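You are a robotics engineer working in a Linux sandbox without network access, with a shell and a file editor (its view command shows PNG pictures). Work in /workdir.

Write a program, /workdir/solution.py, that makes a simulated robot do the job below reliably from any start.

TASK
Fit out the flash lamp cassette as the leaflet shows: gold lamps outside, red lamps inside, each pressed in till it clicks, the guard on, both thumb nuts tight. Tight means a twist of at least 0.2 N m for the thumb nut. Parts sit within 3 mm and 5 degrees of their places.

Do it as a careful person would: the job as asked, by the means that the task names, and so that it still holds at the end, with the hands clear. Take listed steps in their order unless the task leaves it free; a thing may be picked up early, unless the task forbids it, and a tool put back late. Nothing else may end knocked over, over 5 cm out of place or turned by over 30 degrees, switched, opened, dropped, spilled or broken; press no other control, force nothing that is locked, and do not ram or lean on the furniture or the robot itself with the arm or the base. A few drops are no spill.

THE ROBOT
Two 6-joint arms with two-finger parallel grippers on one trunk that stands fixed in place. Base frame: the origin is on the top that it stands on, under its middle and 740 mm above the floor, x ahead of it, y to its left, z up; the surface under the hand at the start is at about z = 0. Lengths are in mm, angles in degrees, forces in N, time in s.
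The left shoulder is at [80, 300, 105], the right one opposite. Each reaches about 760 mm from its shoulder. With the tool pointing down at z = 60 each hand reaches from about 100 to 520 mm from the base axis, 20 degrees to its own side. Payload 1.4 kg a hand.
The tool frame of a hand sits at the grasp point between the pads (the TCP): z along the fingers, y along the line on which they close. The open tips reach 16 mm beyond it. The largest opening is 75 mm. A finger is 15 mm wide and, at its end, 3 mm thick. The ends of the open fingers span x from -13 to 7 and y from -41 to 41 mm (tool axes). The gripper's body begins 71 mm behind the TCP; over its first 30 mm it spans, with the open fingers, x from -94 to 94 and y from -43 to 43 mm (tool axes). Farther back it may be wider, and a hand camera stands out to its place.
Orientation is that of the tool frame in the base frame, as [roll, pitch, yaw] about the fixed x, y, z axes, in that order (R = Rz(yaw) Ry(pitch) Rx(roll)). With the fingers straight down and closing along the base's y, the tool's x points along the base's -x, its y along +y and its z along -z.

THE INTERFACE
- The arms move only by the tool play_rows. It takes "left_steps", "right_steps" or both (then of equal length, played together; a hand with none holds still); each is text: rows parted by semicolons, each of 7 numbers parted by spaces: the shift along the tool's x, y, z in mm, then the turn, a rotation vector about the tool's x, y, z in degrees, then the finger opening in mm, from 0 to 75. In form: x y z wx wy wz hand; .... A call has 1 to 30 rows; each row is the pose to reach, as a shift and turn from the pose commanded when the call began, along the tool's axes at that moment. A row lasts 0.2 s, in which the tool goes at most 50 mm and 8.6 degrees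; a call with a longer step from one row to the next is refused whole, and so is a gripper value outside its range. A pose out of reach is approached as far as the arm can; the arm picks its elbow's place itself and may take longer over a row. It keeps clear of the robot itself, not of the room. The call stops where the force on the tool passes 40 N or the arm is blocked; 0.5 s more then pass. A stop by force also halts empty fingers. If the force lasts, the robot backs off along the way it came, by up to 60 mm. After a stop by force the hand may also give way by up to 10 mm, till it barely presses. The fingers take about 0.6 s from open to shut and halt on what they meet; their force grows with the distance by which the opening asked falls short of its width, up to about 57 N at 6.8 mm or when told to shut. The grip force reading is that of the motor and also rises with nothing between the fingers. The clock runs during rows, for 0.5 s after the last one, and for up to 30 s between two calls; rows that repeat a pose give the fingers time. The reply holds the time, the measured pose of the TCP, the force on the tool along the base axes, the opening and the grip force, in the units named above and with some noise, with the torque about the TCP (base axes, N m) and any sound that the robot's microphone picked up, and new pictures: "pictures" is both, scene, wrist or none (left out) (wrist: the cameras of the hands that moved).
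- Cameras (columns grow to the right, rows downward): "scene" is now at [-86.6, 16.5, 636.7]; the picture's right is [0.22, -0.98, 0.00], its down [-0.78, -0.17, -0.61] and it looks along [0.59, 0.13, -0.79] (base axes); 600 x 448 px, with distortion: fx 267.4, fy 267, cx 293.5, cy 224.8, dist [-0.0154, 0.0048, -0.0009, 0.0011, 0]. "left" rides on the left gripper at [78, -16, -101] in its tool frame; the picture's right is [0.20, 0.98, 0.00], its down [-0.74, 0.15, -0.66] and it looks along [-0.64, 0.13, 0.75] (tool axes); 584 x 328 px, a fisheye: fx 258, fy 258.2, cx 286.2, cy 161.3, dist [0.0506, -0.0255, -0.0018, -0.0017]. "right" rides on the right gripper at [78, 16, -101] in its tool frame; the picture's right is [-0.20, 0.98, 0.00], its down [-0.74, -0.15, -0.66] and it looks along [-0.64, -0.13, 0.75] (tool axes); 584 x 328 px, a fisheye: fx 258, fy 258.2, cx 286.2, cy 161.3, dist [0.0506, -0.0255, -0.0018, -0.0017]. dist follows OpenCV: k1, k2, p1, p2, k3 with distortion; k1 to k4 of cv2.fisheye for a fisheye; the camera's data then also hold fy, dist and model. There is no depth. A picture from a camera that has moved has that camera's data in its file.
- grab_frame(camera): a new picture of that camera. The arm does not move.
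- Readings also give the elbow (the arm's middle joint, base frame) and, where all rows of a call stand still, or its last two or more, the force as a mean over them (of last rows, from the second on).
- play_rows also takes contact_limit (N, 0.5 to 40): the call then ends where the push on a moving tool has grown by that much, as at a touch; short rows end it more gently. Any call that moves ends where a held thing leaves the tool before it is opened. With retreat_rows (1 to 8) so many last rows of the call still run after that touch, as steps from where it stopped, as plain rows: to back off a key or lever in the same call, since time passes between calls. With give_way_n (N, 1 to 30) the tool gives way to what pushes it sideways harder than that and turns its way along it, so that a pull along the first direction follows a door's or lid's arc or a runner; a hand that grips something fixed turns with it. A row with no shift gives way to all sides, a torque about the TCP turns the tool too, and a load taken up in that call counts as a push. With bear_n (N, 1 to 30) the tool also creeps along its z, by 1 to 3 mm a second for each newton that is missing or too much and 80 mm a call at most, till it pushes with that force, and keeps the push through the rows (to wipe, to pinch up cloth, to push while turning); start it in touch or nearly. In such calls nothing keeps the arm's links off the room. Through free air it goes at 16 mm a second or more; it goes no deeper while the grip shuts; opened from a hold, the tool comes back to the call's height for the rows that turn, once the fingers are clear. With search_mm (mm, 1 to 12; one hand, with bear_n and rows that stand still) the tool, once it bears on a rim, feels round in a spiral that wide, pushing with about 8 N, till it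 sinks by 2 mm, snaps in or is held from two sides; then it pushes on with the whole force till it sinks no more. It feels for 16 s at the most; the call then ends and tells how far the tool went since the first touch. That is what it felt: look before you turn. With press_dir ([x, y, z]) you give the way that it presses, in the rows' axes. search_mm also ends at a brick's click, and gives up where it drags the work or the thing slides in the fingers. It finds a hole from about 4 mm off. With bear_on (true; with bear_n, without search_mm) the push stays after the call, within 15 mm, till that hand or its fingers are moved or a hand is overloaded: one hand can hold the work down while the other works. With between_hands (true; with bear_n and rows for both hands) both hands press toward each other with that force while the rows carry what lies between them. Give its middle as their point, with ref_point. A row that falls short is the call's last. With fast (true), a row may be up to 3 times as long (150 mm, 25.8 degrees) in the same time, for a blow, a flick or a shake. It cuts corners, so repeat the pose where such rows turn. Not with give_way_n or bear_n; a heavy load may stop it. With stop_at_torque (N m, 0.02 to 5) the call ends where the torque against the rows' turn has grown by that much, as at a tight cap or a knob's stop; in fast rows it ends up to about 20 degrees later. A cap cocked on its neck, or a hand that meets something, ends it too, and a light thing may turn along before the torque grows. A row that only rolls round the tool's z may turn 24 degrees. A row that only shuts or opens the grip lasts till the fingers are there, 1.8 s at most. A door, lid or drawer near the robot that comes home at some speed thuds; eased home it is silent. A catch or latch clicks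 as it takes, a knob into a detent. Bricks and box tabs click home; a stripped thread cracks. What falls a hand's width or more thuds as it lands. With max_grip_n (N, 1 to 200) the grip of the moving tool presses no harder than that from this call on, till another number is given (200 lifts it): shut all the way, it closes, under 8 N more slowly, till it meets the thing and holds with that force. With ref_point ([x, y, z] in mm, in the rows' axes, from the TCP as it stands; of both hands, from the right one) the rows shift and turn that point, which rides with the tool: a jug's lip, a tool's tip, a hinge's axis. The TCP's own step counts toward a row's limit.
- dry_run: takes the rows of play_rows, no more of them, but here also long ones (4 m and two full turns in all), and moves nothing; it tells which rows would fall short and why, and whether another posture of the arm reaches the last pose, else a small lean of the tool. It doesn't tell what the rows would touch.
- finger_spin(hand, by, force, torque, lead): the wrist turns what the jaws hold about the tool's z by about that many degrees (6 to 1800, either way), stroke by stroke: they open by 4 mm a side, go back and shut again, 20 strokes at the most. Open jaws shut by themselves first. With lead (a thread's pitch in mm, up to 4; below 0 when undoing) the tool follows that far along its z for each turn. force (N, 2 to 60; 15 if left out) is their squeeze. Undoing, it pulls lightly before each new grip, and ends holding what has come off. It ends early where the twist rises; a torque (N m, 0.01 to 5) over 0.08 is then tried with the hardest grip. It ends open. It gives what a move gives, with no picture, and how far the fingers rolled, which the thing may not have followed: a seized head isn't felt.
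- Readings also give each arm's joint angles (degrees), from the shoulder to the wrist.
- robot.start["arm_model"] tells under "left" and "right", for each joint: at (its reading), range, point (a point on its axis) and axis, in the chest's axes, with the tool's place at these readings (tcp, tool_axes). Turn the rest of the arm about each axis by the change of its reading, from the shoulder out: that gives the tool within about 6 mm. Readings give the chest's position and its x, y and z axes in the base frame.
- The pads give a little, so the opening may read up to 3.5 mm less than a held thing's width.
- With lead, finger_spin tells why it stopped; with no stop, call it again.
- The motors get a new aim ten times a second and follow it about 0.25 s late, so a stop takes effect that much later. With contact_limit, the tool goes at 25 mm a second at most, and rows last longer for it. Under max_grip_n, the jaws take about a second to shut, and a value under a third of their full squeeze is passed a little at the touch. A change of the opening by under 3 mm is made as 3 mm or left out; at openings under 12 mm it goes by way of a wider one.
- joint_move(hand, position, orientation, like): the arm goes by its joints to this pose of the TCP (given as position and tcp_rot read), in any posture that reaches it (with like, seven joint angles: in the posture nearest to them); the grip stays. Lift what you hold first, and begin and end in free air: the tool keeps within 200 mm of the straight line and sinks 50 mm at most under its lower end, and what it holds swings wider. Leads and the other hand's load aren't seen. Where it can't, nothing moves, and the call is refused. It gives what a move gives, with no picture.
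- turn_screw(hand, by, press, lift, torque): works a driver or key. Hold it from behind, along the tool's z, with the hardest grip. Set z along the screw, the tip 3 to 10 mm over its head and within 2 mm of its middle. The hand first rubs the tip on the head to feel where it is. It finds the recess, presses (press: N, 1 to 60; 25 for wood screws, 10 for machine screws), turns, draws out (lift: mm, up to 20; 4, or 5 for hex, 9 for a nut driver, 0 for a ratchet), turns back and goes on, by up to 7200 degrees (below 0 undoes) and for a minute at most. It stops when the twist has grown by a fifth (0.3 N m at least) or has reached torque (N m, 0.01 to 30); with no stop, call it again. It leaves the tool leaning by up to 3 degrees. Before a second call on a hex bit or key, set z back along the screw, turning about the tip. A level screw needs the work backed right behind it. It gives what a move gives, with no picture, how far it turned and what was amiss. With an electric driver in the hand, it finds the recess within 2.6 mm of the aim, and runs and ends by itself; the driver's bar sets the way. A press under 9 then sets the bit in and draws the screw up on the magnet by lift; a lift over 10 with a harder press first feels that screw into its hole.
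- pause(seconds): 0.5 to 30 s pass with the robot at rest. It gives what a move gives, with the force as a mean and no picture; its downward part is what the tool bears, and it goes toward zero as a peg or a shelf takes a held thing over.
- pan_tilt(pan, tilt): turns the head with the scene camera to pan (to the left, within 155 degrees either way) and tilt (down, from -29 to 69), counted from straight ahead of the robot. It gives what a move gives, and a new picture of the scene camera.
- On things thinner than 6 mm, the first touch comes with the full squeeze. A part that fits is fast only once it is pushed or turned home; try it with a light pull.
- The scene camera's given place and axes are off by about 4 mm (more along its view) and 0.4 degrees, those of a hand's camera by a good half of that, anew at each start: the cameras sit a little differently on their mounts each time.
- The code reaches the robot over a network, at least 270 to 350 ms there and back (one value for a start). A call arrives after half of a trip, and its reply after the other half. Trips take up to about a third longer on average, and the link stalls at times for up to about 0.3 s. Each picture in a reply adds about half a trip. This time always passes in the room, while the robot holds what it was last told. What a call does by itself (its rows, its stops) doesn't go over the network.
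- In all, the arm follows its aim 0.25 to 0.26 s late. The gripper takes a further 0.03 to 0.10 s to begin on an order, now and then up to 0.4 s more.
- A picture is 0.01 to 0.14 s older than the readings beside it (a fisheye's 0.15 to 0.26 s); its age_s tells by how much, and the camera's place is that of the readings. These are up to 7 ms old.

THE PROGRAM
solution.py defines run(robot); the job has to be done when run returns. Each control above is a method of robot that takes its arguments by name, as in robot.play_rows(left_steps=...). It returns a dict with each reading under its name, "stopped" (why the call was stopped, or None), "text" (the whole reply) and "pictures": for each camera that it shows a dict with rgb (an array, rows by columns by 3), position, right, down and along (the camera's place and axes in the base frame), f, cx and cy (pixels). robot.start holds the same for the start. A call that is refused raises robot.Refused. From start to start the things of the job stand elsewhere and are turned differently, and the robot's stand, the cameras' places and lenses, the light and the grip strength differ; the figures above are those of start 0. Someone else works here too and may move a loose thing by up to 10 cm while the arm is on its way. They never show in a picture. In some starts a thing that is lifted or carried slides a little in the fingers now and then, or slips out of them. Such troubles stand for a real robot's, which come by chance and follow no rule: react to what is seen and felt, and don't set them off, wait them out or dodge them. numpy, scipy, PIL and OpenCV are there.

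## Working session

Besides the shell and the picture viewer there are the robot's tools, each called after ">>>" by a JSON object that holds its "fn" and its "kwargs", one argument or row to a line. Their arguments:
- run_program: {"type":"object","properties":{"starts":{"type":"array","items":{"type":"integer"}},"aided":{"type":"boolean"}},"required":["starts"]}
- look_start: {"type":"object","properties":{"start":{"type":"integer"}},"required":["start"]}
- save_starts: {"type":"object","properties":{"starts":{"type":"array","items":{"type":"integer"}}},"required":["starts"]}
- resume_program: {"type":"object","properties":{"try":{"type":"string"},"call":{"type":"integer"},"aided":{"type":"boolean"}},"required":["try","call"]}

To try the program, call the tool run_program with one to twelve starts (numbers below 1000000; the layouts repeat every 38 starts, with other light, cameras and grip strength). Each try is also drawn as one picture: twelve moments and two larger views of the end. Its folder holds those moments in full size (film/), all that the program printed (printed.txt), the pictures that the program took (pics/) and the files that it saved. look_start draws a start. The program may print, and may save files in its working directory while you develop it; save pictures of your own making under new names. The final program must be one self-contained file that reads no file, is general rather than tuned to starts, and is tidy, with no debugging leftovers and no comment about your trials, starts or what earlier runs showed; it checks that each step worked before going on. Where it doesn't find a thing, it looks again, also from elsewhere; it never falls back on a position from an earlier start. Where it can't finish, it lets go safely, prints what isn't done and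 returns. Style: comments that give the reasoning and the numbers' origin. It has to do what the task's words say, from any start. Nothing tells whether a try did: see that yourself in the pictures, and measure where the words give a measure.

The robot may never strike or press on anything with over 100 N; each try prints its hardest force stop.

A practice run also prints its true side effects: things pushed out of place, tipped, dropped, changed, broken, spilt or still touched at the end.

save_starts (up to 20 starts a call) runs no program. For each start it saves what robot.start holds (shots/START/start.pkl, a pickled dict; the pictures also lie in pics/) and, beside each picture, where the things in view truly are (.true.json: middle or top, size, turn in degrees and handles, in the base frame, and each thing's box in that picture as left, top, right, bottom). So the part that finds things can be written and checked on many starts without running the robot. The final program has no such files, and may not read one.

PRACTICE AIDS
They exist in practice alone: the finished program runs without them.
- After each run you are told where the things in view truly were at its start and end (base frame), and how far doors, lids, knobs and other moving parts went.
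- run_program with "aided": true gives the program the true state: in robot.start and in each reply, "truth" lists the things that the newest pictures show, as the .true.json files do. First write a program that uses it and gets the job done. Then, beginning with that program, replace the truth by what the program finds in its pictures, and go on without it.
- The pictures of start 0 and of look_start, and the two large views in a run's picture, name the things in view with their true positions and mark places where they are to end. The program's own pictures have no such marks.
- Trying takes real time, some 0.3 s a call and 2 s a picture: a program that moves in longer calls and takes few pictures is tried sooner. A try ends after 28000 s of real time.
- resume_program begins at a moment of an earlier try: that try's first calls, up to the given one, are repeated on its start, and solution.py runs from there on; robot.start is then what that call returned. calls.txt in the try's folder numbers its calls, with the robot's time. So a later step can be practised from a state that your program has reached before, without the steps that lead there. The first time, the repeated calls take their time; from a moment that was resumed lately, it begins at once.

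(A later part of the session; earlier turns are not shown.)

View /workdir/v/a.png

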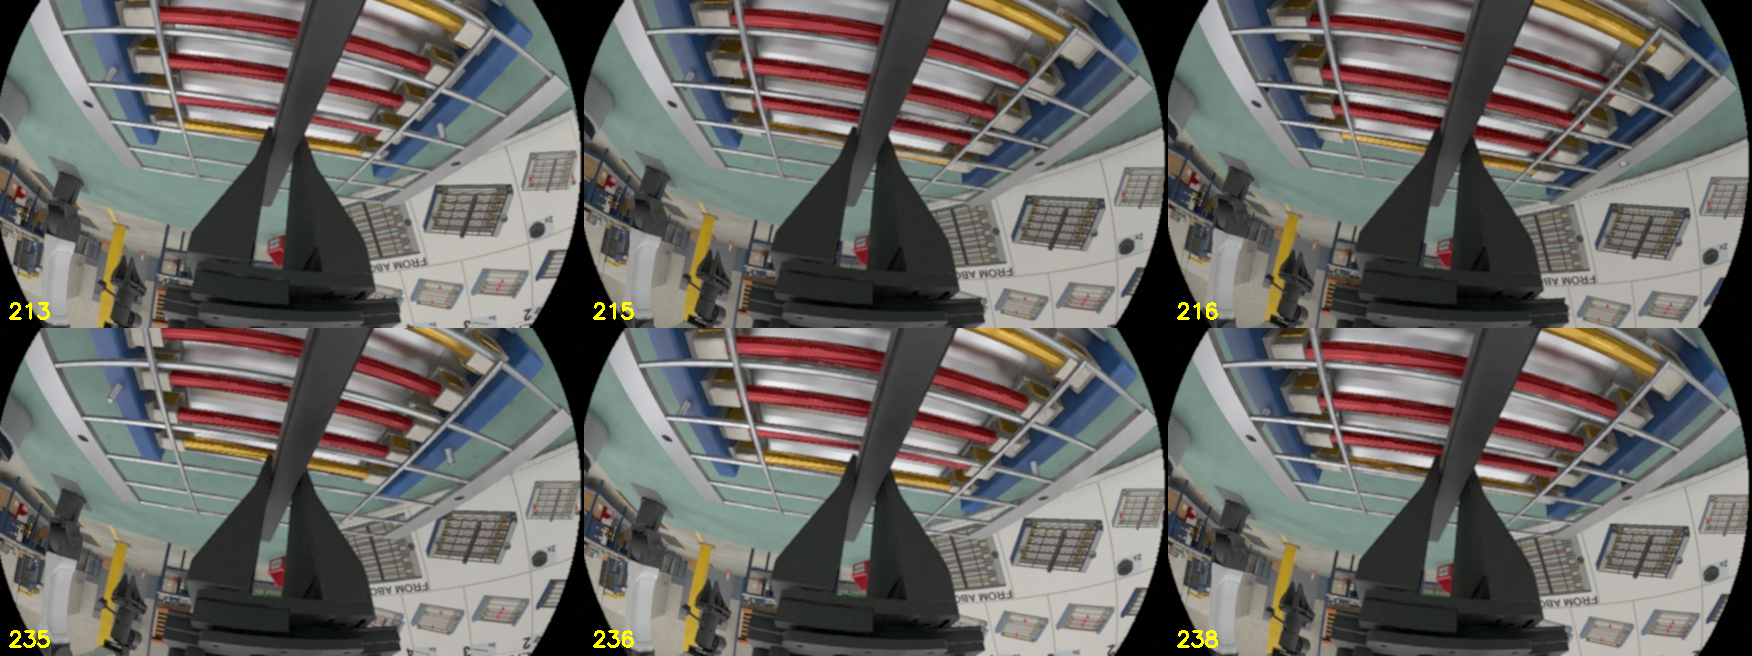

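>>> {"fn": "run_program", "kwargs": {
  "starts": [334,335,336,337,338,339,340,341,342,343,344,345]
}}

```text
start 334: the program ran to its end; ended at 930 s after 305 calls; force stops 0; side effects: none; picture: runs/048_start334/film.png
truly, at the start (base frame, mm): lamp cassette middle [316.0, -25.0, 27.0], turned 11.0 degrees; lamp guard middle [291.0, 341.0, 10.0], turned -10.0 degrees; quartz lamp middle [341.0, -338.0, 9.0], turned -86.0 degrees; quartz lamp middle [232.0, -329.0, 9.0], turned -97.0 degrees; quartz lamp middle [409.0, -279.0, 9.0], turned -89.0 degrees; quartz lamp middle [512.0, -309.0, 9.0], turned -79.0 degrees; quartz lamp middle [454.0, -314.0, 9.0], turned -86.0 degrees; thumb nut middle [97.0, 49.0, 9.0], turned 177.0 degrees; thumb nut middle [530.0, 178.0, 9.0], turned -93.0 degrees; leaflet middle [686.0, -105.0, 133.0], turned -90.0 degrees; terminal block middle [666.0, -558.0, 12.0], turned 98.0 degrees; terminal block middle [666.0, 559.0, 12.0], turned 95.0 degrees; terminal block middle [718.0, -550.0, 12.0], turned 91.0 degrees; parts bin middle [719.0, -560.0, 38.0], turned -86.0 degrees; terminal block middle [719.0, 565.0, 12.0], turned 92.0 degrees; parts bin middle [719.0, 560.0, 38.0], turned -86.0 degrees
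truly, at the end (base frame, mm): lamp cassette middle [316.0, -25.0, 27.0], turned 11.0 degrees; lamp guard middle [317.0, -25.0, 50.0], turned -169.0 degrees; quartz lamp middle [331.0, -99.0, 24.0], turned 11.0 degrees; quartz lamp middle [316.0, -25.0, 24.0], turned 11.0 degrees; quartz lamp middle [323.0, -62.0, 24.0], turned -169.0 degrees; quartz lamp middle [308.0, 12.0, 24.0], turned -169.0 degrees; quartz lamp middle [301.0, 50.0, 24.0], turned -168.0 degrees; thumb nut middle [193.0, -50.0, 53.0], turned -12.0 degrees; thumb nut middle [438.0, 0.0, 53.0], turned -98.0 degrees; terminal block middle [666.0, -558.0, 12.0], turned 98.0 degrees; terminal block middle [666.0, 559.0, 12.0], turned 95.0 degrees
The cassette is fitted out.

start 335: the program ran to its end; ended at 885 s after 294 calls; force stops 0; side effects: none; picture: runs/048_start335/film.png
truly, at the start (base frame, mm): lamp cassette middle [362.0, 143.0, 27.0], turned -98.0 degrees; lamp guard middle [384.0, 450.0, 10.0], turned -92.0 degrees; quartz lamp middle [265.0, -144.0, 9.0], turned -88.0 degrees; quartz lamp middle [227.0, -140.0, 9.0], turned -92.0 degrees; quartz lamp middle [347.0, -260.0, 9.0], turned -113.0 degrees; quartz lamp middle [546.0, -200.0, 9.0], turned 173.0 degrees; quartz lamp middle [132.0, -132.0, 9.0], turned 84.0 degrees; thumb nut middle [177.0, 284.0, 9.0], turned 161.0 degrees; thumb nut middle [57.0, 473.0, 9.0], turned -142.0 degrees; terminal block middle [616.0, -408.0, 12.0], turned 98.0 degrees; leaflet middle [655.0, 158.0, 133.0], turned -88.0 degrees; terminal block middle [668.0, -400.0, 12.0], turned 91.0 degrees; parts bin middle [669.0, -410.0, 38.0], turned -86.0 degrees
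truly, at the end (base frame, mm): lamp cassette middle [362.0, 143.0, 27.0], turned -98.0 degrees; lamp guard middle [363.0, 142.0, 50.0], turned -98.0 degrees; quartz lamp middle [286.0, 154.0, 24.0], turned -98.0 degrees; quartz lamp middle [399.0, 138.0, 24.0], turned -98.0 degrees; quartz lamp middle [324.0, 148.0, 24.0], turned -98.0 degrees; quartz lamp middle [362.0, 143.0, 24.0], turned -98.0 degrees; quartz lamp middle [437.0, 133.0, 24.0], turned 82.0 degrees; thumb nut middle [378.0, 267.0, 53.0], turned 174.0 degrees; thumb nut middle [345.0, 19.0, 53.0], turned 48.0 degrees; terminal block middle [616.0, -408.0, 12.0], turned 98.0 degrees; terminal block middle [616.0, 709.0, 12.0], turned 95.0 degrees
Trying again: the gold lamp has slipped out of the fingers.
The cassette is fitted out.

start 336: the program ran to its end; ended at 879 s after 290 calls; force stops 0; side effects: none; picture: runs/048_start336/film.png
truly, at the start (base frame, mm): lamp cassette middle [370.0, 67.0, 27.0], turned 14.0 degrees; lamp guard middle [446.0, 493.0, 10.0], turned -170.0 degrees; quartz lamp middle [323.0, -234.0, 9.0], turned -82.0 degrees; quartz lamp middle [208.0, -349.0, 9.0], turned 64.0 degrees; quartz lamp middle [411.0, -299.0, 9.0], turned -90.0 degrees; quartz lamp middle [611.0, -185.0, 9.0], turned -5.0 degrees; quartz lamp middle [465.0, -213.0, 9.0], turned -96.0 degrees; thumb nut middle [376.0, 298.0, 9.0], turned 71.0 degrees; thumb nut middle [372.0, 246.0, 9.0], turned -18.0 degrees; leaflet middle [658.0, 62.0, 133.0], turned -90.0 degrees; terminal block middle [666.0, -508.0, 12.0], turned 98.0 degrees; terminal block middle [718.0, -500.0, 12.0], turned 91.0 degrees; parts bin middle [719.0, -510.0, 38.0], turned -86.0 degrees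; terminal block middle [770.0, -516.0, 12.0], turned 97.0 degrees
truly, at the end (base frame, mm): lamp cassette middle [370.0, 68.0, 27.0], turned 14.0 degrees; lamp guard middle [370.0, 68.0, 50.0], turned 15.0 degrees; quartz lamp middle [389.0, -6.0, 24.0], turned 14.0 degrees; quartz lamp middle [379.0, 31.0, 24.0], turned 14.0 degrees; quartz lamp middle [370.0, 68.0, 24.0], turned -166.0 degrees; quartz lamp middle [361.0, 104.0, 24.0], turned 14.0 degrees; quartz lamp middle [351.0, 141.0, 24.0], turned -165.0 degrees; thumb nut middle [249.0, 37.0, 53.0], turned 114.0 degrees; thumb nut middle [491.0, 99.0, 53.0], turned -9.0 degrees
Trying again: the gold lamp has slipped out of the fingers.
The cassette is fitted out.

start 337: the program ran to its end; ended at 845 s after 279 calls; force stops 0; side effects: none; picture: runs/048_start337/film.png
truly, at the start (base frame, mm): lamp cassette middle [434.0, 79.0, 27.0], turned -101.0 degrees; lamp guard middle [451.0, 404.0, 10.0], turned 81.0 degrees; quartz lamp middle [329.0, -243.0, 9.0], turned -86.0 degrees; quartz lamp middle [235.0, -263.0, 9.0], turned -104.0 degrees; quartz lamp middle [132.0, -103.0, 9.0], turned -8.0 degrees; quartz lamp middle [561.0, -215.0, 9.0], turned -65.0 degrees; quartz lamp middle [400.0, -263.0, 9.0], turned -94.0 degrees; thumb nut middle [279.0, 267.0, 9.0], turned -122.0 degrees; thumb nut middle [255.0, 91.0, 9.0], turned 29.0 degrees; leaflet middle [698.0, 151.0, 133.0], turned -94.0 degrees; terminal block middle [666.0, -508.0, 12.0], turned 98.0 degrees; terminal block middle [718.0, -500.0, 12.0], turned 91.0 degrees; parts bin middle [719.0, -510.0, 38.0], turned -86.0 degrees; terminal block middle [770.0, -516.0, 12.0], turned 97.0 degrees
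truly, at the end (base frame, mm): lamp cassette middle [434.0, 79.0, 27.0], turned -101.0 degrees; lamp guard middle [434.0, 78.0, 50.0], turned 79.0 degrees; quartz lamp middle [509.0, 64.0, 24.0], turned -101.0 degrees; quartz lamp middle [471.0, 71.0, 24.0], turned -101.0 degrees; quartz lamp middle [434.0, 79.0, 24.0], turned -102.0 degrees; quartz lamp middle [397.0, 86.0, 24.0], turned 79.0 degrees; quartz lamp middle [360.0, 94.0, 24.0], turned -101.0 degrees; thumb nut middle [459.0, 201.0, 53.0], turned -65.0 degrees; thumb nut middle [409.0, -44.0, 53.0], turned 150.0 degrees
The cassette is fitted out.

start 338: the program ran to its end; ended at 966 s after 308 calls; force stops 0; side effects: none; picture: runs/048_start338/film.png
truly, at the start (base frame, mm): lamp cassette middle [413.0, -26.0, 27.0], turned 4.0 degrees; lamp guard middle [357.0, 365.0, 10.0], turned 70.0 degrees; quartz lamp middle [269.0, -333.0, 9.0], turned -94.0 degrees; quartz lamp middle [137.0, -49.0, 9.0], turned 80.0 degrees; quartz lamp middle [360.0, -315.0, 9.0], turned -69.0 degrees; quartz lamp middle [573.0, -364.0, 9.0], turned -48.0 degrees; quartz lamp middle [445.0, -306.0, 9.0], turned -87.0 degrees; thumb nut middle [443.0, 167.0, 9.0], turned 9.0 degrees; thumb nut middle [180.0, 210.0, 9.0], turned -138.0 degrees; terminal block middle [666.0, -558.0, 12.0], turned 98.0 degrees; terminal block middle [666.0, 559.0, 12.0], turned 95.0 degrees; leaflet middle [680.0, -8.0, 133.0], turned -87.0 degrees; terminal block middle [718.0, -550.0, 12.0], turned 91.0 degrees; parts bin middle [719.0, -560.0, 38.0], turned -86.0 degrees; terminal block middle [719.0, 565.0, 12.0], turned 92.0 degrees; parts bin middle [719.0, 560.0, 38.0], turned -86.0 degrees
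truly, at the end (base frame, mm): lamp cassette middle [413.0, -26.0, 27.0], turned 4.0 degrees; lamp guard middle [414.0, -27.0, 50.0], turned 4.0 degrees; quartz lamp middle [418.0, -102.0, 24.0], turned -176.0 degrees; quartz lamp middle [413.0, -26.0, 24.0], turned 4.0 degrees; quartz lamp middle [416.0, -64.0, 24.0], turned 4.0 degrees; quartz lamp middle [410.0, 11.0, 24.0], turned 4.0 degrees; quartz lamp middle [407.0, 49.0, 24.0], turned -176.0 degrees; thumb nut middle [537.0, -18.0, 53.0], turned 22.0 degrees; thumb nut middle [288.0, -35.0, 53.0], turned -112.0 degrees; terminal block middle [666.0, -558.0, 12.0], turned 98.0 degrees
The cassette is fitted out.

start 339: the program ran to its end; ended at 861 s after 280 calls; force stops 0; side effects: none; picture: runs/048_start339/film.png
truly, at the start (base frame, mm): lamp cassette middle [275.0, 129.0, 27.0], turned 178.0 degrees; lamp guard middle [438.0, 450.0, 10.0], turned -87.0 degrees; quartz lamp middle [329.0, -144.0, 9.0], turned -77.0 degrees; quartz lamp middle [270.0, -208.0, 9.0], turned -92.0 degrees; quartz lamp middle [222.0, -184.0, 9.0], turned -90.0 degrees; quartz lamp middle [445.0, -302.0, 9.0], turned 65.0 degrees; quartz lamp middle [545.0, -205.0, 9.0], turned -80.0 degrees; thumb nut middle [156.0, 275.0, 9.0], turned -57.0 degrees; thumb nut middle [236.0, 285.0, 9.0], turned -10.0 degrees; leaflet middle [711.0, 204.0, 133.0], turned -90.0 degrees; parts bin middle [719.0, -460.0, 38.0], turned -86.0 degrees
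truly, at the end (base frame, mm): lamp cassette middle [275.0, 129.0, 27.0], turned 178.0 degrees; lamp guard middle [274.0, 128.0, 50.0], turned 178.0 degrees; quartz lamp middle [277.0, 205.0, 24.0], turned -2.0 degrees; quartz lamp middle [276.0, 167.0, 24.0], turned -2.0 degrees; quartz lamp middle [275.0, 129.0, 24.0], turned -2.0 degrees; quartz lamp middle [273.0, 91.0, 24.0], turned -2.0 degrees; quartz lamp middle [272.0, 53.0, 24.0], turned 178.0 degrees; thumb nut middle [150.0, 133.0, 53.0], turned -62.0 degrees; thumb nut middle [400.0, 125.0, 53.0], turned 12.0 degrees; terminal block middle [666.0, -458.0, 12.0], turned 98.0 degrees
The cassette is fitted out.

start 340: the program ran to its end; ended at 823 s after 274 calls; force stops 0; side effects: none; picture: runs/048_start340/film.png
truly, at the start (base frame, mm): lamp cassette middle [398.0, 82.0, 27.0], turned -96.0 degrees; lamp guard middle [404.0, 409.0, 10.0], turned -98.0 degrees; quartz lamp middle [232.0, -169.0, 9.0], turned -93.0 degrees; quartz lamp middle [155.0, -116.0, 9.0], turned 97.0 degrees; quartz lamp middle [292.0, -224.0, 9.0], turned -85.0 degrees; quartz lamp middle [518.0, -273.0, 9.0], turned -94.0 degrees; quartz lamp middle [406.0, -208.0, 9.0], turned -81.0 degrees; thumb nut middle [244.0, 314.0, 9.0], turned -43.0 degrees; thumb nut middle [245.0, 5.0, 9.0], turned -68.0 degrees; parts bin middle [669.0, -460.0, 38.0], turned -86.0 degrees; leaflet middle [668.0, 15.0, 133.0], turned -92.0 degrees; terminal block middle [616.0, 659.0, 12.0], turned 95.0 degrees
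truly, at the end (base frame, mm): lamp cassette middle [397.0, 81.0, 27.0], turned -96.0 degrees; lamp guard middle [398.0, 81.0, 50.0], turned -96.0 degrees; quartz lamp middle [473.0, 73.0, 24.0], turned -96.0 degrees; quartz lamp middle [397.0, 81.0, 24.0], turned 84.0 degrees; quartz lamp middle [435.0, 77.0, 24.0], turned -96.0 degrees; quartz lamp middle [360.0, 86.0, 24.0], turned -96.0 degrees; quartz lamp middle [322.0, 90.0, 24.0], turned -96.0 degrees; thumb nut middle [411.0, 206.0, 53.0], turned 51.0 degrees; thumb nut middle [384.0, -43.0, 53.0], turned -121.0 degrees; terminal block middle [616.0, -458.0, 12.0], turned 98.0 degrees; terminal block middle [616.0, 659.0, 12.0], turned 95.0 degrees
The cassette is fitted out.

start 341: the program ran to its end; ended at 925 s after 315 calls; force stops 0; side effects: none; picture: runs/048_start341/film.png
truly, at the start (base frame, mm): lamp cassette middle [341.0, 115.0, 27.0], turned 50.0 degrees; lamp guard middle [398.0, 526.0, 10.0], turned -50.0 degrees; quartz lamp middle [333.0, -270.0, 9.0], turned 86.0 degrees; quartz lamp middle [235.0, -298.0, 9.0], turned -70.0 degrees; quartz lamp middle [381.0, -181.0, 9.0], turned -88.0 degrees; quartz lamp middle [615.0, -290.0, 9.0], turned -130.0 degrees; quartz lamp middle [480.0, -245.0, 9.0], turned -86.0 degrees; thumb nut middle [108.0, 411.0, 9.0], turned -104.0 degrees; thumb nut middle [206.0, 435.0, 9.0], turned -167.0 degrees; parts bin middle [719.0, -460.0, 38.0], turned -86.0 degrees
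truly, at the end (base frame, mm): lamp cassette middle [341.0, 115.0, 27.0], turned 50.0 degrees; lamp guard middle [341.0, 114.0, 50.0], turned -130.0 degrees; quartz lamp middle [399.0, 66.0, 24.0], turned 50.0 degrees; quartz lamp middle [341.0, 115.0, 24.0], turned 50.0 degrees; quartz lamp middle [370.0, 91.0, 24.0], turned -130.0 degrees; quartz lamp middle [311.0, 140.0, 24.0], turned -130.0 degrees; quartz lamp middle [282.0, 164.0, 24.0], turned -130.0 degrees; thumb nut middle [421.0, 211.0, 53.0], turned 90.0 degrees; thumb nut middle [260.0, 19.0, 53.0], turned -124.0 degrees
Trying again: the red lamp has slipped out of the fingers.
The cassette is fitted out.

start 342: the program ran to its end; ended at 815 s after 272 calls; force stops 0; side effects: none; picture: runs/048_start342/film.png
truly, at the start (base frame, mm): lamp cassette middle [381.0, 232.0, 27.0], turned -83.0 degrees; lamp guard middle [195.0, 559.0, 10.0], turned 97.0 degrees; quartz lamp middle [164.0, -115.0, 9.0], turned -73.0 degrees; quartz lamp middle [306.0, -58.0, 9.0], turned -70.0 degrees; quartz lamp middle [397.0, -138.0, 9.0], turned -95.0 degrees; quartz lamp middle [661.0, -139.0, 9.0], turned -156.0 degrees; quartz lamp middle [460.0, -100.0, 9.0], turned -84.0 degrees; thumb nut middle [161.0, 306.0, 9.0], turned 121.0 degrees; thumb nut middle [553.0, 338.0, 9.0], turned -149.0 degrees; terminal block middle [666.0, -358.0, 12.0], turned 98.0 degrees; leaflet middle [697.0, 173.0, 133.0], turned -92.0 degrees; terminal block middle [718.0, -350.0, 12.0], turned 91.0 degrees; parts bin middle [719.0, -360.0, 38.0], turned -86.0 degrees; terminal block middle [770.0, -366.0, 12.0], turned 97.0 degrees
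truly, at the end (base frame, mm): lamp cassette middle [381.0, 232.0, 27.0], turned -83.0 degrees; lamp guard middle [382.0, 231.0, 50.0], turned 97.0 degrees; quartz lamp middle [457.0, 242.0, 24.0], turned -83.0 degrees; quartz lamp middle [381.0, 232.0, 24.0], turned -83.0 degrees; quartz lamp middle [419.0, 237.0, 24.0], turned -83.0 degrees; quartz lamp middle [344.0, 228.0, 24.0], turned -83.0 degrees; quartz lamp middle [306.0, 223.0, 24.0], turned -83.0 degrees; thumb nut middle [366.0, 356.0, 53.0], turned 153.0 degrees; thumb nut middle [397.0, 108.0, 53.0], turned 10.0 degrees
The cassette is fitted out.

start 343: the program ran to its end; ended at 785 s after 261 calls; force stops 0; side effects: none; picture: runs/048_start343/film.png
truly, at the start (base frame, mm): lamp cassette middle [401.0, 215.0, 27.0], turned -93.0 degrees; lamp guard middle [426.0, 592.0, 10.0], turned 164.0 degrees; quartz lamp middle [298.0, -230.0, 9.0], turned -110.0 degrees; quartz lamp middle [176.0, 46.0, 9.0], turned 94.0 degrees; quartz lamp middle [380.0, -115.0, 9.0], turned -89.0 degrees; quartz lamp middle [557.0, 163.0, 9.0], turned 91.0 degrees; quartz lamp middle [472.0, -88.0, 9.0], turned -121.0 degrees; thumb nut middle [310.0, 398.0, 9.0], turned 104.0 degrees; thumb nut middle [228.0, 288.0, 9.0], turned 106.0 degrees; terminal block middle [666.0, -358.0, 12.0], turned 98.0 degrees; terminal block middle [718.0, -350.0, 12.0], turned 91.0 degrees; leaflet middle [704.0, 120.0, 133.0], turned -96.0 degrees; parts bin middle [719.0, -360.0, 38.0], turned -86.0 degrees; terminal block middle [770.0, -366.0, 12.0], turned 97.0 degrees
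truly, at the end (base frame, mm): lamp cassette middle [401.0, 215.0, 27.0], turned -93.0 degrees; lamp guard middle [400.0, 214.0, 50.0], turned 87.0 degrees; quartz lamp middle [476.0, 211.0, 24.0], turned -93.0 degrees; quartz lamp middle [401.0, 215.0, 24.0], turned 87.0 degrees; quartz lamp middle [438.0, 213.0, 24.0], turned -93.0 degrees; quartz lamp middle [363.0, 217.0, 24.0], turned 87.0 degrees; quartz lamp middle [325.0, 219.0, 24.0], turned -93.0 degrees; thumb nut middle [393.0, 90.0, 53.0], turned -132.0 degrees; thumb nut middle [408.0, 340.0, 53.0], turned -114.0 degrees
The cassette is fitted out.

start 344: the program ran to its end; ended at 880 s after 285 calls; force stops 0; side effects: none; picture: runs/048_start344/film.png
truly, at the start (base frame, mm): lamp cassette middle [421.0, 67.0, 27.0], turned -90.0 degrees; lamp guard middle [300.0, 484.0, 10.0], turned -74.0 degrees; quartz lamp middle [337.0, -203.0, 9.0], turned -89.0 degrees; quartz lamp middle [189.0, -125.0, 9.0], turned 91.0 degrees; quartz lamp middle [391.0, -221.0, 9.0], turned -87.0 degrees; quartz lamp middle [558.0, -302.0, 9.0], turned 112.0 degrees; quartz lamp middle [472.0, -220.0, 9.0], turned 94.0 degrees; thumb nut middle [253.0, 172.0, 9.0], turned 168.0 degrees; thumb nut middle [307.0, 264.0, 9.0], turned -12.0 degrees; leaflet middle [703.0, 189.0, 133.0], turned -92.0 degrees; terminal block middle [666.0, -458.0, 12.0], turned 98.0 degrees; parts bin middle [719.0, -460.0, 38.0], turned -86.0 degrees
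truly, at the end (base frame, mm): lamp cassette middle [420.0, 66.0, 27.0], turned -90.0 degrees; lamp guard middle [420.0, 67.0, 50.0], turned -90.0 degrees; quartz lamp middle [496.0, 66.0, 24.0], turned -90.0 degrees; quartz lamp middle [420.0, 66.0, 24.0], turned 90.0 degrees; quartz lamp middle [458.0, 66.0, 24.0], turned -90.0 degrees; quartz lamp middle [382.0, 66.0, 24.0], turned -90.0 degrees; quartz lamp middle [344.0, 66.0, 24.0], turned 90.0 degrees; thumb nut middle [420.0, -59.0, 53.0], turned -175.0 degrees; thumb nut middle [421.0, 191.0, 53.0], turned 58.0 degrees
The cassette is fitted out.

start 345: the program ran to its end; ended at 967 s after 316 calls; force stops 0; side effects: none; picture: runs/048_start345/film.png
truly, at the start (base frame, mm): lamp cassette middle [449.0, -13.0, 27.0], turned -86.0 degrees; lamp guard middle [424.0, 327.0, 10.0], turned 120.0 degrees; quartz lamp middle [240.0, -310.0, 9.0], turned 126.0 degrees; quartz lamp middle [160.0, -82.0, 9.0], turned 106.0 degrees; quartz lamp middle [369.0, -334.0, 9.0], turned -79.0 degrees; quartz lamp middle [547.0, -390.0, 9.0], turned 105.0 degrees; quartz lamp middle [467.0, -329.0, 9.0], turned -94.0 degrees; thumb nut middle [128.0, 234.0, 9.0], turned 38.0 degrees; thumb nut middle [203.0, 100.0, 9.0], turned -35.0 degrees; leaflet middle [716.0, -66.0, 133.0], turned -93.0 degrees; terminal block middle [666.0, 559.0, 12.0], turned 95.0 degrees; terminal block middle [666.0, -558.0, 12.0], turned 98.0 degrees; terminal block middle [718.0, -550.0, 12.0], turned 91.0 degrees; terminal block middle [719.0, 565.0, 12.0], turned 92.0 degrees; parts bin middle [719.0, -560.0, 38.0], turned -86.0 degrees; parts bin middle [719.0, 560.0, 38.0], turned -86.0 degrees
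truly, at the end (base frame, mm): lamp cassette middle [449.0, -13.0, 27.0], turned -86.0 degrees; lamp guard middle [449.0, -14.0, 50.0], turned 94.0 degrees; quartz lamp middle [525.0, -8.0, 24.0], turned -86.0 degrees; quartz lamp middle [449.0, -14.0, 24.0], turned 94.0 degrees; quartz lamp middle [487.0, -11.0, 24.0], turned 94.0 degrees; quartz lamp middle [411.0, -16.0, 24.0], turned -86.0 degrees; quartz lamp middle [373.0, -18.0, 24.0], turned -86.0 degrees; thumb nut middle [441.0, 111.0, 53.0], turned 63.0 degrees; thumb nut middle [457.0, -138.0, 53.0], turned 64.0 degrees; terminal block middle [666.0, -558.0, 12.0], turned 98.0 degrees; terminal block middle [666.0, 559.0, 12.0], turned 95.0 degrees
Trying again: the red lamp has slipped out of the fingers.
The cassette is fitted out.
```

```bash
cd /workdir; cmp solution.py v/final_047.py && echo same
```

```text
same
```

>>> {"fn": "run_program", "kwargs": {
  "starts": [346,347,348,387,350,351,390,353,354,355,356,357]
}}

```text
start 346: the program ran to its end; ended at 854 s after 281 calls; force stops 0; side effects: none; picture: runs/049_start346/film.png
truly, at the start (base frame, mm): lamp cassette middle [396.0, 142.0, 27.0], turned -85.0 degrees; lamp guard middle [416.0, 481.0, 10.0], turned 94.0 degrees; quartz lamp middle [137.0, -134.0, 9.0], turned -77.0 degrees; quartz lamp middle [198.0, 33.0, 9.0], turned -93.0 degrees; quartz lamp middle [572.0, -252.0, 9.0], turned 74.0 degrees; quartz lamp middle [497.0, -161.0, 9.0], turned 95.0 degrees; quartz lamp middle [396.0, -146.0, 9.0], turned 79.0 degrees; thumb nut middle [248.0, 205.0, 9.0], turned -90.0 degrees; thumb nut middle [225.0, 427.0, 9.0], turned 60.0 degrees; leaflet middle [693.0, 182.0, 133.0], turned -89.0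 degrees; parts bin middle [719.0, -460.0, 38.0], turned -86.0 degrees
truly, at the end (base frame, mm): lamp cassette middle [396.0, 142.0, 27.0], turned -85.0 degrees; lamp guard middle [397.0, 142.0, 50.0], turned 95.0 degrees; quartz lamp middle [472.0, 148.0, 24.0], turned -85.0 degrees; quartz lamp middle [396.0, 142.0, 24.0], turned -85.0 degrees; quartz lamp middle [358.0, 139.0, 24.0], turned 95.0 degrees; quartz lamp middle [434.0, 145.0, 24.0], turned 95.0 degrees; quartz lamp middle [320.0, 136.0, 24.0], turned 95.0 degrees; thumb nut middle [386.0, 267.0, 53.0], turned 123.0 degrees; thumb nut middle [407.0, 17.0, 53.0], turned 90.0 degrees
The cassette is fitted out.

start 347: the program ran to its end; ended at 882 s after 292 calls; force stops 0; side effects: none; picture: runs/049_start347/film.png
truly, at the start (base frame, mm): lamp cassette middle [347.0, 85.0, 27.0], turned 1.0 degrees; lamp guard middle [377.0, 436.0, 10.0], turned -92.0 degrees; quartz lamp middle [338.0, -171.0, 9.0], turned -82.0 degrees; quartz lamp middle [146.0, -158.0, 9.0], turned 166.0 degrees; quartz lamp middle [166.0, 55.0, 9.0], turned -96.0 degrees; quartz lamp middle [600.0, -233.0, 9.0], turned 113.0 degrees; quartz lamp middle [431.0, -228.0, 9.0], turned -85.0 degrees; thumb nut middle [165.0, 246.0, 9.0], turned 48.0 degrees; thumb nut middle [433.0, 253.0, 9.0], turned -35.0 degrees; leaflet middle [638.0, 270.0, 133.0], turned -84.0 degrees; terminal block middle [616.0, -408.0, 12.0], turned 98.0 degrees; terminal block middle [668.0, -400.0, 12.0], turned 91.0 degrees; parts bin middle [669.0, -410.0, 38.0], turned -86.0 degrees; terminal block middle [720.0, -416.0, 12.0], turned 97.0 degrees
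truly, at the end (base frame, mm): lamp cassette middle [347.0, 85.0, 27.0], turned 1.0 degrees; lamp guard middle [347.0, 85.0, 50.0], turned -179.0 degrees; quartz lamp middle [349.0, 9.0, 24.0], turned -179.0 degrees; quartz lamp middle [347.0, 85.0, 24.0], turned -179.0 degrees; quartz lamp middle [348.0, 47.0, 24.0], turned -179.0 degrees; quartz lamp middle [347.0, 123.0, 24.0], turned -179.0 degrees; quartz lamp middle [346.0, 161.0, 24.0], turned -179.0 degrees; thumb nut middle [472.0, 87.0, 53.0], turned 121.0 degrees; thumb nut middle [222.0, 83.0, 53.0], turned 0.0 degrees; terminal block middle [616.0, -408.0, 12.0], turned 98.0 degrees; terminal block middle [616.0, 709.0, 12.0], turned 95.0 degrees
The cassette is fitted out.

start 348: the program ran to its end; ended at 965 s after 321 calls; force stops 0; side effects: none; picture: runs/049_start348/film.png
truly, at the start (base frame, mm): lamp cassette middle [409.0, 8.0, 27.0], turned 175.0 degrees; lamp guard middle [327.0, 367.0, 10.0], turned 78.0 degrees; quartz lamp middle [140.0, -76.0, 9.0], turned -72.0 degrees; quartz lamp middle [217.0, -404.0, 9.0], turned 69.0 degrees; quartz lamp middle [328.0, -272.0, 9.0], turned -78.0 degrees; quartz lamp middle [571.0, -320.0, 9.0], turned -49.0 degrees; quartz lamp middle [468.0, -307.0, 9.0], turned -91.0 degrees; thumb nut middle [327.0, 165.0, 9.0], turned 67.0 degrees; thumb nut middle [168.0, 84.0, 9.0], turned 19.0 degrees; terminal block middle [666.0, 559.0, 12.0], turned 95.0 degrees; leaflet middle [685.0, 27.0, 133.0], turned -94.0 degrees; terminal block middle [666.0, -558.0, 12.0], turned 98.0 degrees; terminal block middle [718.0, -550.0, 12.0], turned 91.0 degrees; terminal block middle [719.0, 565.0, 12.0], turned 92.0 degrees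; parts bin middle [719.0, 560.0, 38.0], turned -86.0 degrees; parts bin middle [719.0, -560.0, 38.0], turned -86.0 degrees
truly, at the end (base frame, mm): lamp cassette middle [408.0, 9.0, 27.0], turned 175.0 degrees; lamp guard middle [407.0, 9.0, 50.0], turned -5.0 degrees; quartz lamp middle [416.0, 85.0, 24.0], turned -5.0 degrees; quartz lamp middle [405.0, -29.0, 24.0], turned 175.0 degrees; quartz lamp middle [408.0, 9.0, 24.0], turned 174.0 degrees; quartz lamp middle [412.0, 47.0, 24.0], turned -5.0 degrees; quartz lamp middle [401.0, -67.0, 24.0], turned 175.0 degrees; thumb nut middle [284.0, 21.0, 53.0], turned 14.0 degrees; thumb nut middle [533.0, -3.0, 53.0], turned 3.0 degrees; terminal block middle [666.0, -558.0, 12.0], turned 98.0 degrees; terminal block middle [666.0, 559.0, 12.0], turned 95.0 degrees
The cassette is fitted out.

start 387: the program ran to its end; ended at 849 s after 282 calls; force stops 0; side effects: none; picture: runs/049_start387/film.png
truly, at the start (base frame, mm): lamp cassette middle [369.0, 220.0, 27.0], turned -6.0 degrees; lamp guard middle [407.0, 594.0, 10.0], turned 81.0 degrees; quartz lamp middle [342.0, -150.0, 9.0], turned -88.0 degrees; quartz lamp middle [107.0, -109.0, 9.0], turned -11.0 degrees; quartz lamp middle [436.0, -114.0, 9.0], turned -90.0 degrees; quartz lamp middle [546.0, 66.0, 9.0], turned -89.0 degrees; quartz lamp middle [597.0, -190.0, 9.0], turned -140.0 degrees; thumb nut middle [249.0, 598.0, 9.0], turned -135.0 degrees; thumb nut middle [145.0, 260.0, 9.0], turned 45.0 degrees; terminal block middle [666.0, -358.0, 12.0], turned 98.0 degrees; leaflet middle [698.0, 164.0, 133.0], turned -88.0 degrees; terminal block middle [718.0, -350.0, 12.0], turned 91.0 degrees; parts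 bin middle [719.0, -360.0, 38.0], turned -86.0 degrees; terminal block middle [770.0, -366.0, 12.0], turned 97.0 degrees
truly, at the end (base frame, mm): lamp cassette middle [369.0, 221.0, 27.0], turned -6.0 degrees; lamp guard middle [369.0, 220.0, 50.0], turned -6.0 degrees; quartz lamp middle [377.0, 296.0, 24.0], turned -6.0 degrees; quartz lamp middle [369.0, 221.0, 24.0], turned -6.0 degrees; quartz lamp middle [373.0, 258.0, 24.0], turned -6.0 degrees; quartz lamp middle [365.0, 183.0, 24.0], turned -6.0 degrees; quartz lamp middle [361.0, 145.0, 24.0], turned 174.0 degrees; thumb nut middle [493.0, 208.0, 53.0], turned -97.0 degrees; thumb nut middle [245.0, 233.0, 53.0], turned 104.0 degrees
The cassette is fitted out.

start 350: the program ran to its end; ended at 864 s after 280 calls; force stops 0; side effects: none; picture: runs/049_start350/film.png
truly, at the start (base frame, mm): lamp cassette middle [399.0, 184.0, 27.0], turned -90.0 degrees; lamp guard middle [396.0, 488.0, 10.0], turned -98.0 degrees; quartz lamp middle [344.0, -82.0, 9.0], turned -86.0 degrees; quartz lamp middle [115.0, -95.0, 9.0], turned -170.0 degrees; quartz lamp middle [390.0, -100.0, 9.0], turned -89.0 degrees; quartz lamp middle [528.0, -108.0, 9.0], turned -73.0 degrees; quartz lamp middle [441.0, -108.0, 9.0], turned 80.0 degrees; thumb nut middle [141.0, 225.0, 9.0], turned 46.0 degrees; thumb nut middle [224.0, 393.0, 9.0], turned -53.0 degrees; terminal block middle [666.0, -358.0, 12.0], turned 98.0 degrees; leaflet middle [685.0, 131.0, 133.0], turned -89.0 degrees; terminal block middle [718.0, -350.0, 12.0], turned 91.0 degrees; parts bin middle [719.0, -360.0, 38.0], turned -86.0 degrees; terminal block middle [770.0, -366.0, 12.0], turned 97.0 degrees
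truly, at the end (base frame, mm): lamp cassette middle [399.0, 184.0, 27.0], turned -89.0 degrees; lamp guard middle [399.0, 183.0, 50.0], turned -89.0 degrees; quartz lamp middle [475.0, 184.0, 24.0], turned -90.0 degrees; quartz lamp middle [399.0, 184.0, 24.0], turned 90.0 degrees; quartz lamp middle [437.0, 184.0, 24.0], turned -90.0 degrees; quartz lamp middle [361.0, 183.0, 24.0], turned -89.0 degrees; quartz lamp middle [323.0, 183.0, 24.0], turned 91.0 degrees; thumb nut middle [398.0, 309.0, 53.0], turned 112.0 degrees; thumb nut middle [400.0, 59.0, 53.0], turned 4.0 degrees
The cassette is fitted out.

start 351: the program ran to its end; ended at 850 s after 278 calls; force stops 0; side effects: none; picture: runs/049_start351/film.png
truly, at the start (base frame, mm): lamp cassette middle [324.0, 226.0, 27.0], turned 79.0 degrees; lamp guard middle [389.0, 593.0, 10.0], turned -87.0 degrees; quartz lamp middle [122.0, -4.0, 9.0], turned -69.0 degrees; quartz lamp middle [70.0, -168.0, 9.0], turned 163.0 degrees; quartz lamp middle [278.0, -183.0, 9.0], turned -75.0 degrees; quartz lamp middle [552.0, -226.0, 9.0], turned -99.0 degrees; quartz lamp middle [351.0, -98.0, 9.0], turned -95.0 degrees; thumb nut middle [91.0, 142.0, 9.0], turned 78.0 degrees; thumb nut middle [137.0, 453.0, 9.0], turned 61.0 degrees; terminal block middle [616.0, -408.0, 12.0], turned 98.0 degrees; leaflet middle [644.0, 160.0, 133.0], turned -87.0 degrees; terminal block middle [668.0, -400.0, 12.0], turned 91.0 degrees; parts bin middle [669.0, -410.0, 38.0], turned -86.0 degrees; terminal block middle [720.0, -416.0, 12.0], turned 97.0 degrees
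truly, at the end (base frame, mm): lamp cassette middle [324.0, 226.0, 27.0], turned 79.0 degrees; lamp guard middle [324.0, 226.0, 50.0], turned -101.0 degrees; quartz lamp middle [399.0, 211.0, 24.0], turned 79.0 degrees; quartz lamp middle [324.0, 226.0, 24.0], turned 79.0 degrees; quartz lamp middle [361.0, 219.0, 24.0], turned 79.0 degrees; quartz lamp middle [287.0, 234.0, 24.0], turned -101.0 degrees; quartz lamp middle [250.0, 241.0, 24.0], turned -101.0 degrees; thumb nut middle [300.0, 104.0, 53.0], turned 143.0 degrees; thumb nut middle [349.0, 349.0, 53.0], turned -177.0 degrees; terminal block middle [616.0, -408.0, 12.0], turned 98.0 degrees; terminal block middle [616.0, 709.0, 12.0], turned 95.0 degrees
The cassette is fitted out.

start 390: the program ran to its end; ended at 998 s after 338 calls; force stops 0; side effects: none; picture: runs/049_start390/film.png
truly, at the start (base frame, mm): lamp cassette middle [365.0, 18.0, 27.0], turned -88.0 degrees; lamp guard middle [428.0, 371.0, 10.0], turned -90.0 degrees; quartz lamp middle [315.0, -324.0, 9.0], turned 77.0 degrees; quartz lamp middle [150.0, 67.0, 9.0], turned 85.0 degrees; quartz lamp middle [399.0, -282.0, 9.0], turned -94.0 degrees; quartz lamp middle [658.0, -238.0, 9.0], turned -150.0 degrees; quartz lamp middle [486.0, -278.0, 9.0], turned -114.0 degrees; thumb nut middle [197.0, 342.0, 9.0], turned 147.0 degrees; leaflet middle [674.0, 115.0, 133.0], turned -86.0 degrees; terminal block middle [666.0, -508.0, 12.0], turned 98.0 degrees; terminal block middle [718.0, -500.0, 12.0], turned 91.0 degrees; parts bin middle [719.0, -510.0, 38.0], turned -86.0 degrees; terminal block middle [770.0, -516.0, 12.0], turned 97.0 degrees
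truly, at the end (base frame, mm): lamp cassette middle [365.0, 18.0, 27.0], turned -88.0 degrees; lamp guard middle [365.0, 18.0, 50.0], turned -88.0 degrees; quartz lamp middle [441.0, 20.0, 24.0], turned 92.0 degrees; quartz lamp middle [365.0, 18.0, 24.0], turned 91.0 degrees; quartz lamp middle [403.0, 19.0, 24.0], turned -88.0 degrees; quartz lamp middle [327.0, 17.0, 24.0], turned -88.0 degrees; quartz lamp middle [289.0, 16.0, 24.0], turned -88.0 degrees; thumb nut middle [362.0, 143.0, 53.0], turned -53.0 degrees; thumb nut middle [369.0, -107.0, 53.0], turned 3.0 degrees
The cassette is fitted out.

start 353: the program ran to its end; ended at 803 s after 274 calls; force stops 0; side effects: none; picture: runs/049_start353/film.png
truly, at the start (base frame, mm): lamp cassette middle [270.0, -145.0, 27.0], turned 179.0 degrees; lamp guard middle [415.0, 203.0, 10.0], turned 87.0 degrees; quartz lamp middle [285.0, -372.0, 9.0], turned -162.0 degrees; quartz lamp middle [148.0, -521.0, 9.0], turned 44.0 degrees; quartz lamp middle [484.0, -250.0, 9.0], turned 99.0 degrees; quartz lamp middle [509.0, -562.0, 9.0], turned 118.0 degrees; quartz lamp middle [383.0, -571.0, 9.0], turned -70.0 degrees; thumb nut middle [524.0, 23.0, 9.0], turned 97.0 degrees; thumb nut middle [478.0, -36.0, 9.0], turned -25.0 degrees; terminal block middle [666.0, 359.0, 12.0], turned 95.0 degrees; leaflet middle [713.0, -296.0, 133.0], turned -87.0 degrees; terminal block middle [719.0, 365.0, 12.0], turned 92.0 degrees; parts bin middle [719.0, 360.0, 38.0], turned -86.0 degrees; terminal block middle [769.0, 372.0, 12.0], turned 97.0 degrees
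truly, at the end (base frame, mm): lamp cassette middle [270.0, -145.0, 27.0], turned 179.0 degrees; lamp guard middle [271.0, -146.0, 50.0], turned -1.0 degrees; quartz lamp middle [271.0, -69.0, 24.0], turned 179.0 degrees; quartz lamp middle [270.0, -107.0, 24.0], turned 179.0 degrees; quartz lamp middle [269.0, -183.0, 24.0], turned -1.0 degrees; quartz lamp middle [270.0, -145.0, 24.0], turned 179.0 degrees; quartz lamp middle [269.0, -221.0, 24.0], turned -1.0 degrees; thumb nut middle [395.0, -146.0, 53.0], turned 150.0 degrees; thumb nut middle [145.0, -143.0, 53.0], turned -163.0 degrees
The cassette is fitted out.

start 354: the program ran to its end; ended at 947 s after 354 calls; force stops 0; side effects: none; picture: runs/049_start354/film.png
truly, at the start (base frame, mm): lamp cassette middle [328.0, 115.0, 27.0], turned 90.0 degrees; lamp guard middle [341.0, 446.0, 10.0], turned -23.0 degrees; quartz lamp middle [226.0, -300.0, 9.0], turned -48.0 degrees; quartz lamp middle [284.0, -70.0, 9.0], turned -6.0 degrees; quartz lamp middle [373.0, -250.0, 9.0], turned -75.0 degrees; quartz lamp middle [570.0, -218.0, 9.0], turned 55.0 degrees; quartz lamp middle [456.0, -164.0, 9.0], turned -94.0 degrees; thumb nut middle [109.0, 175.0, 9.0], turned 13.0 degrees; thumb nut middle [123.0, 44.0, 9.0], turned 94.0 degrees; leaflet middle [676.0, 174.0, 133.0], turned -90.0 degrees; parts bin middle [719.0, -460.0, 38.0], turned -86.0 degrees
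truly, at the end (base frame, mm): lamp cassette middle [327.0, 115.0, 27.0], turned 90.0 degrees; lamp guard middle [327.0, 114.0, 50.0], turned -90.0 degrees; quartz lamp middle [403.0, 115.0, 24.0], turned 90.0 degrees; quartz lamp middle [327.0, 115.0, 24.0], turned -90.0 degrees; quartz lamp middle [365.0, 115.0, 24.0], turned 90.0 degrees; quartz lamp middle [289.0, 115.0, 24.0], turned 90.0 degrees; quartz lamp middle [251.0, 115.0, 24.0], turned -90.0 degrees; thumb nut middle [327.0, 240.0, 53.0], turned 121.0 degrees; thumb nut middle [328.0, -10.0, 53.0], turned -120.0 degrees; terminal block middle [666.0, -458.0, 12.0], turned 98.0 degrees
The cassette is fitted out.

start 355: the program ran to its end; ended at 984 s after 324 calls; force stops 0; side effects: none; picture: runs/049_start355/film.png
truly, at the start (base frame, mm): lamp cassette middle [390.0, -11.0, 27.0], turned -171.0 degrees; lamp guard middle [428.0, 286.0, 10.0], turned -88.0 degrees; quartz lamp middle [169.0, -51.0, 9.0], turned -67.0 degrees; quartz lamp middle [191.0, -305.0, 9.0], turned 113.0 degrees; quartz lamp middle [351.0, -279.0, 9.0], turned 96.0 degrees; quartz lamp middle [564.0, -353.0, 9.0], turned 132.0 degrees; quartz lamp middle [461.0, -339.0, 9.0], turned -90.0 degrees; thumb nut middle [252.0, 144.0, 9.0], turned 179.0 degrees; thumb nut middle [196.0, 224.0, 9.0], turned -177.0 degrees; terminal block middle [666.0, 559.0, 12.0], turned 95.0 degrees; terminal block middle [666.0, -558.0, 12.0], turned 98.0 degrees; leaflet middle [699.0, -19.0, 133.0], turned -97.0 degrees; terminal block middle [718.0, -550.0, 12.0], turned 91.0 degrees; terminal block middle [719.0, 565.0, 12.0], turned 92.0 degrees; parts bin middle [719.0, 560.0, 38.0], turned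 -86.0 degrees; parts bin middle [719.0, -560.0, 38.0], turned -86.0 degrees
truly, at the end (base frame, mm): lamp cassette middle [390.0, -11.0, 27.0], turned -171.0 degrees; lamp guard middle [389.0, -11.0, 50.0], turned -171.0 degrees; quartz lamp middle [401.0, -86.0, 24.0], turned -171.0 degrees; quartz lamp middle [390.0, -11.0, 24.0], turned -171.0 degrees; quartz lamp middle [396.0, -48.0, 24.0], turned 9.0 degrees; quartz lamp middle [384.0, 27.0, 24.0], turned -171.0 degrees; quartz lamp middle [379.0, 64.0, 24.0], turned -171.0 degrees; thumb nut middle [514.0, 8.0, 53.0], turned 148.0 degrees; thumb nut middle [266.0, -30.0, 53.0], turned -76.0 degrees
The cassette is fitted out.

start 356: the program ran to its end; ended at 891 s after 290 calls; force stops 0; side effects: none; picture: runs/049_start356/film.png
truly, at the start (base frame, mm): lamp cassette middle [385.0, 21.0, 27.0], turned -85.0 degrees; lamp guard middle [309.0, 326.0, 10.0], turned -90.0 degrees; quartz lamp middle [332.0, -329.0, 9.0], turned -97.0 degrees; quartz lamp middle [191.0, -415.0, 9.0], turned 46.0 degrees; quartz lamp middle [392.0, -274.0, 9.0], turned -89.0 degrees; quartz lamp middle [495.0, -363.0, 9.0], turned -91.0 degrees; quartz lamp middle [549.0, -265.0, 9.0], turned -94.0 degrees; thumb nut middle [133.0, 93.0, 9.0], turned 3.0 degrees; thumb nut middle [215.0, 70.0, 9.0], turned -171.0 degrees; terminal block middle [666.0, -558.0, 12.0], turned 98.0 degrees; terminal block middle [666.0, 559.0, 12.0], turned 95.0 degrees; leaflet middle [696.0, 1.0, 133.0], turned -89.0 degrees; terminal block middle [718.0, -550.0, 12.0], turned 91.0 degrees; parts bin middle [719.0, -560.0, 38.0], turned -86.0 degrees; terminal block middle [719.0, 565.0, 12.0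], turned 92.0 degrees; parts bin middle [719.0, 560.0, 38.0], turned -86.0 degrees
truly, at the end (base frame, mm): lamp cassette middle [385.0, 21.0, 27.0], turned -85.0 degrees; lamp guard middle [385.0, 21.0, 50.0], turned -85.0 degrees; quartz lamp middle [461.0, 27.0, 24.0], turned -85.0 degrees; quartz lamp middle [347.0, 18.0, 24.0], turned 95.0 degrees; quartz lamp middle [385.0, 21.0, 24.0], turned -85.0 degrees; quartz lamp middle [423.0, 24.0, 24.0], turned 95.0 degrees; quartz lamp middle [309.0, 15.0, 24.0], turned -85.0 degrees; thumb nut middle [375.0, 146.0, 53.0], turned 86.0 degrees; thumb nut middle [395.0, -104.0, 53.0], turned 116.0 degrees
The cassette is fitted out.

start 357: the program ran to its end; ended at 855 s after 284 calls; force stops 0; side effects: none; picture: runs/049_start357/film.png
truly, at the start (base frame, mm): lamp cassette middle [395.0, 97.0, 27.0], turned -86.0 degrees; lamp guard middle [301.0, 471.0, 10.0], turned -98.0 degrees; quartz lamp middle [328.0, -236.0, 9.0], turned -90.0 degrees; quartz lamp middle [192.0, -79.0, 9.0], turned 114.0 degrees; quartz lamp middle [588.0, -126.0, 9.0], turned -86.0 degrees; quartz lamp middle [513.0, -243.0, 9.0], turned -85.0 degrees; quartz lamp middle [403.0, -216.0, 9.0], turned 100.0 degrees; thumb nut middle [175.0, 129.0, 9.0], turned 135.0 degrees; thumb nut middle [144.0, 203.0, 9.0], turned -151.0 degrees; parts bin middle [719.0, -460.0, 38.0], turned -86.0 degrees; leaflet middle [735.0, 111.0, 133.0], turned -90.0 degrees
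truly, at the end (base frame, mm): lamp cassette middle [395.0, 97.0, 27.0], turned -86.0 degrees; lamp guard middle [395.0, 97.0, 50.0], turned -86.0 degrees; quartz lamp middle [470.0, 102.0, 24.0], turned -86.0 degrees; quartz lamp middle [395.0, 97.0, 24.0], turned 94.0 degrees; quartz lamp middle [357.0, 94.0, 24.0], turned -86.0 degrees; quartz lamp middle [432.0, 99.0, 24.0], turned -86.0 degrees; quartz lamp middle [319.0, 91.0, 24.0], turned 94.0 degrees; thumb nut middle [403.0, -28.0, 53.0], turned -99.0 degrees; thumb nut middle [386.0, 221.0, 53.0], turned -70.0 degrees
The cassette is fitted out.
```

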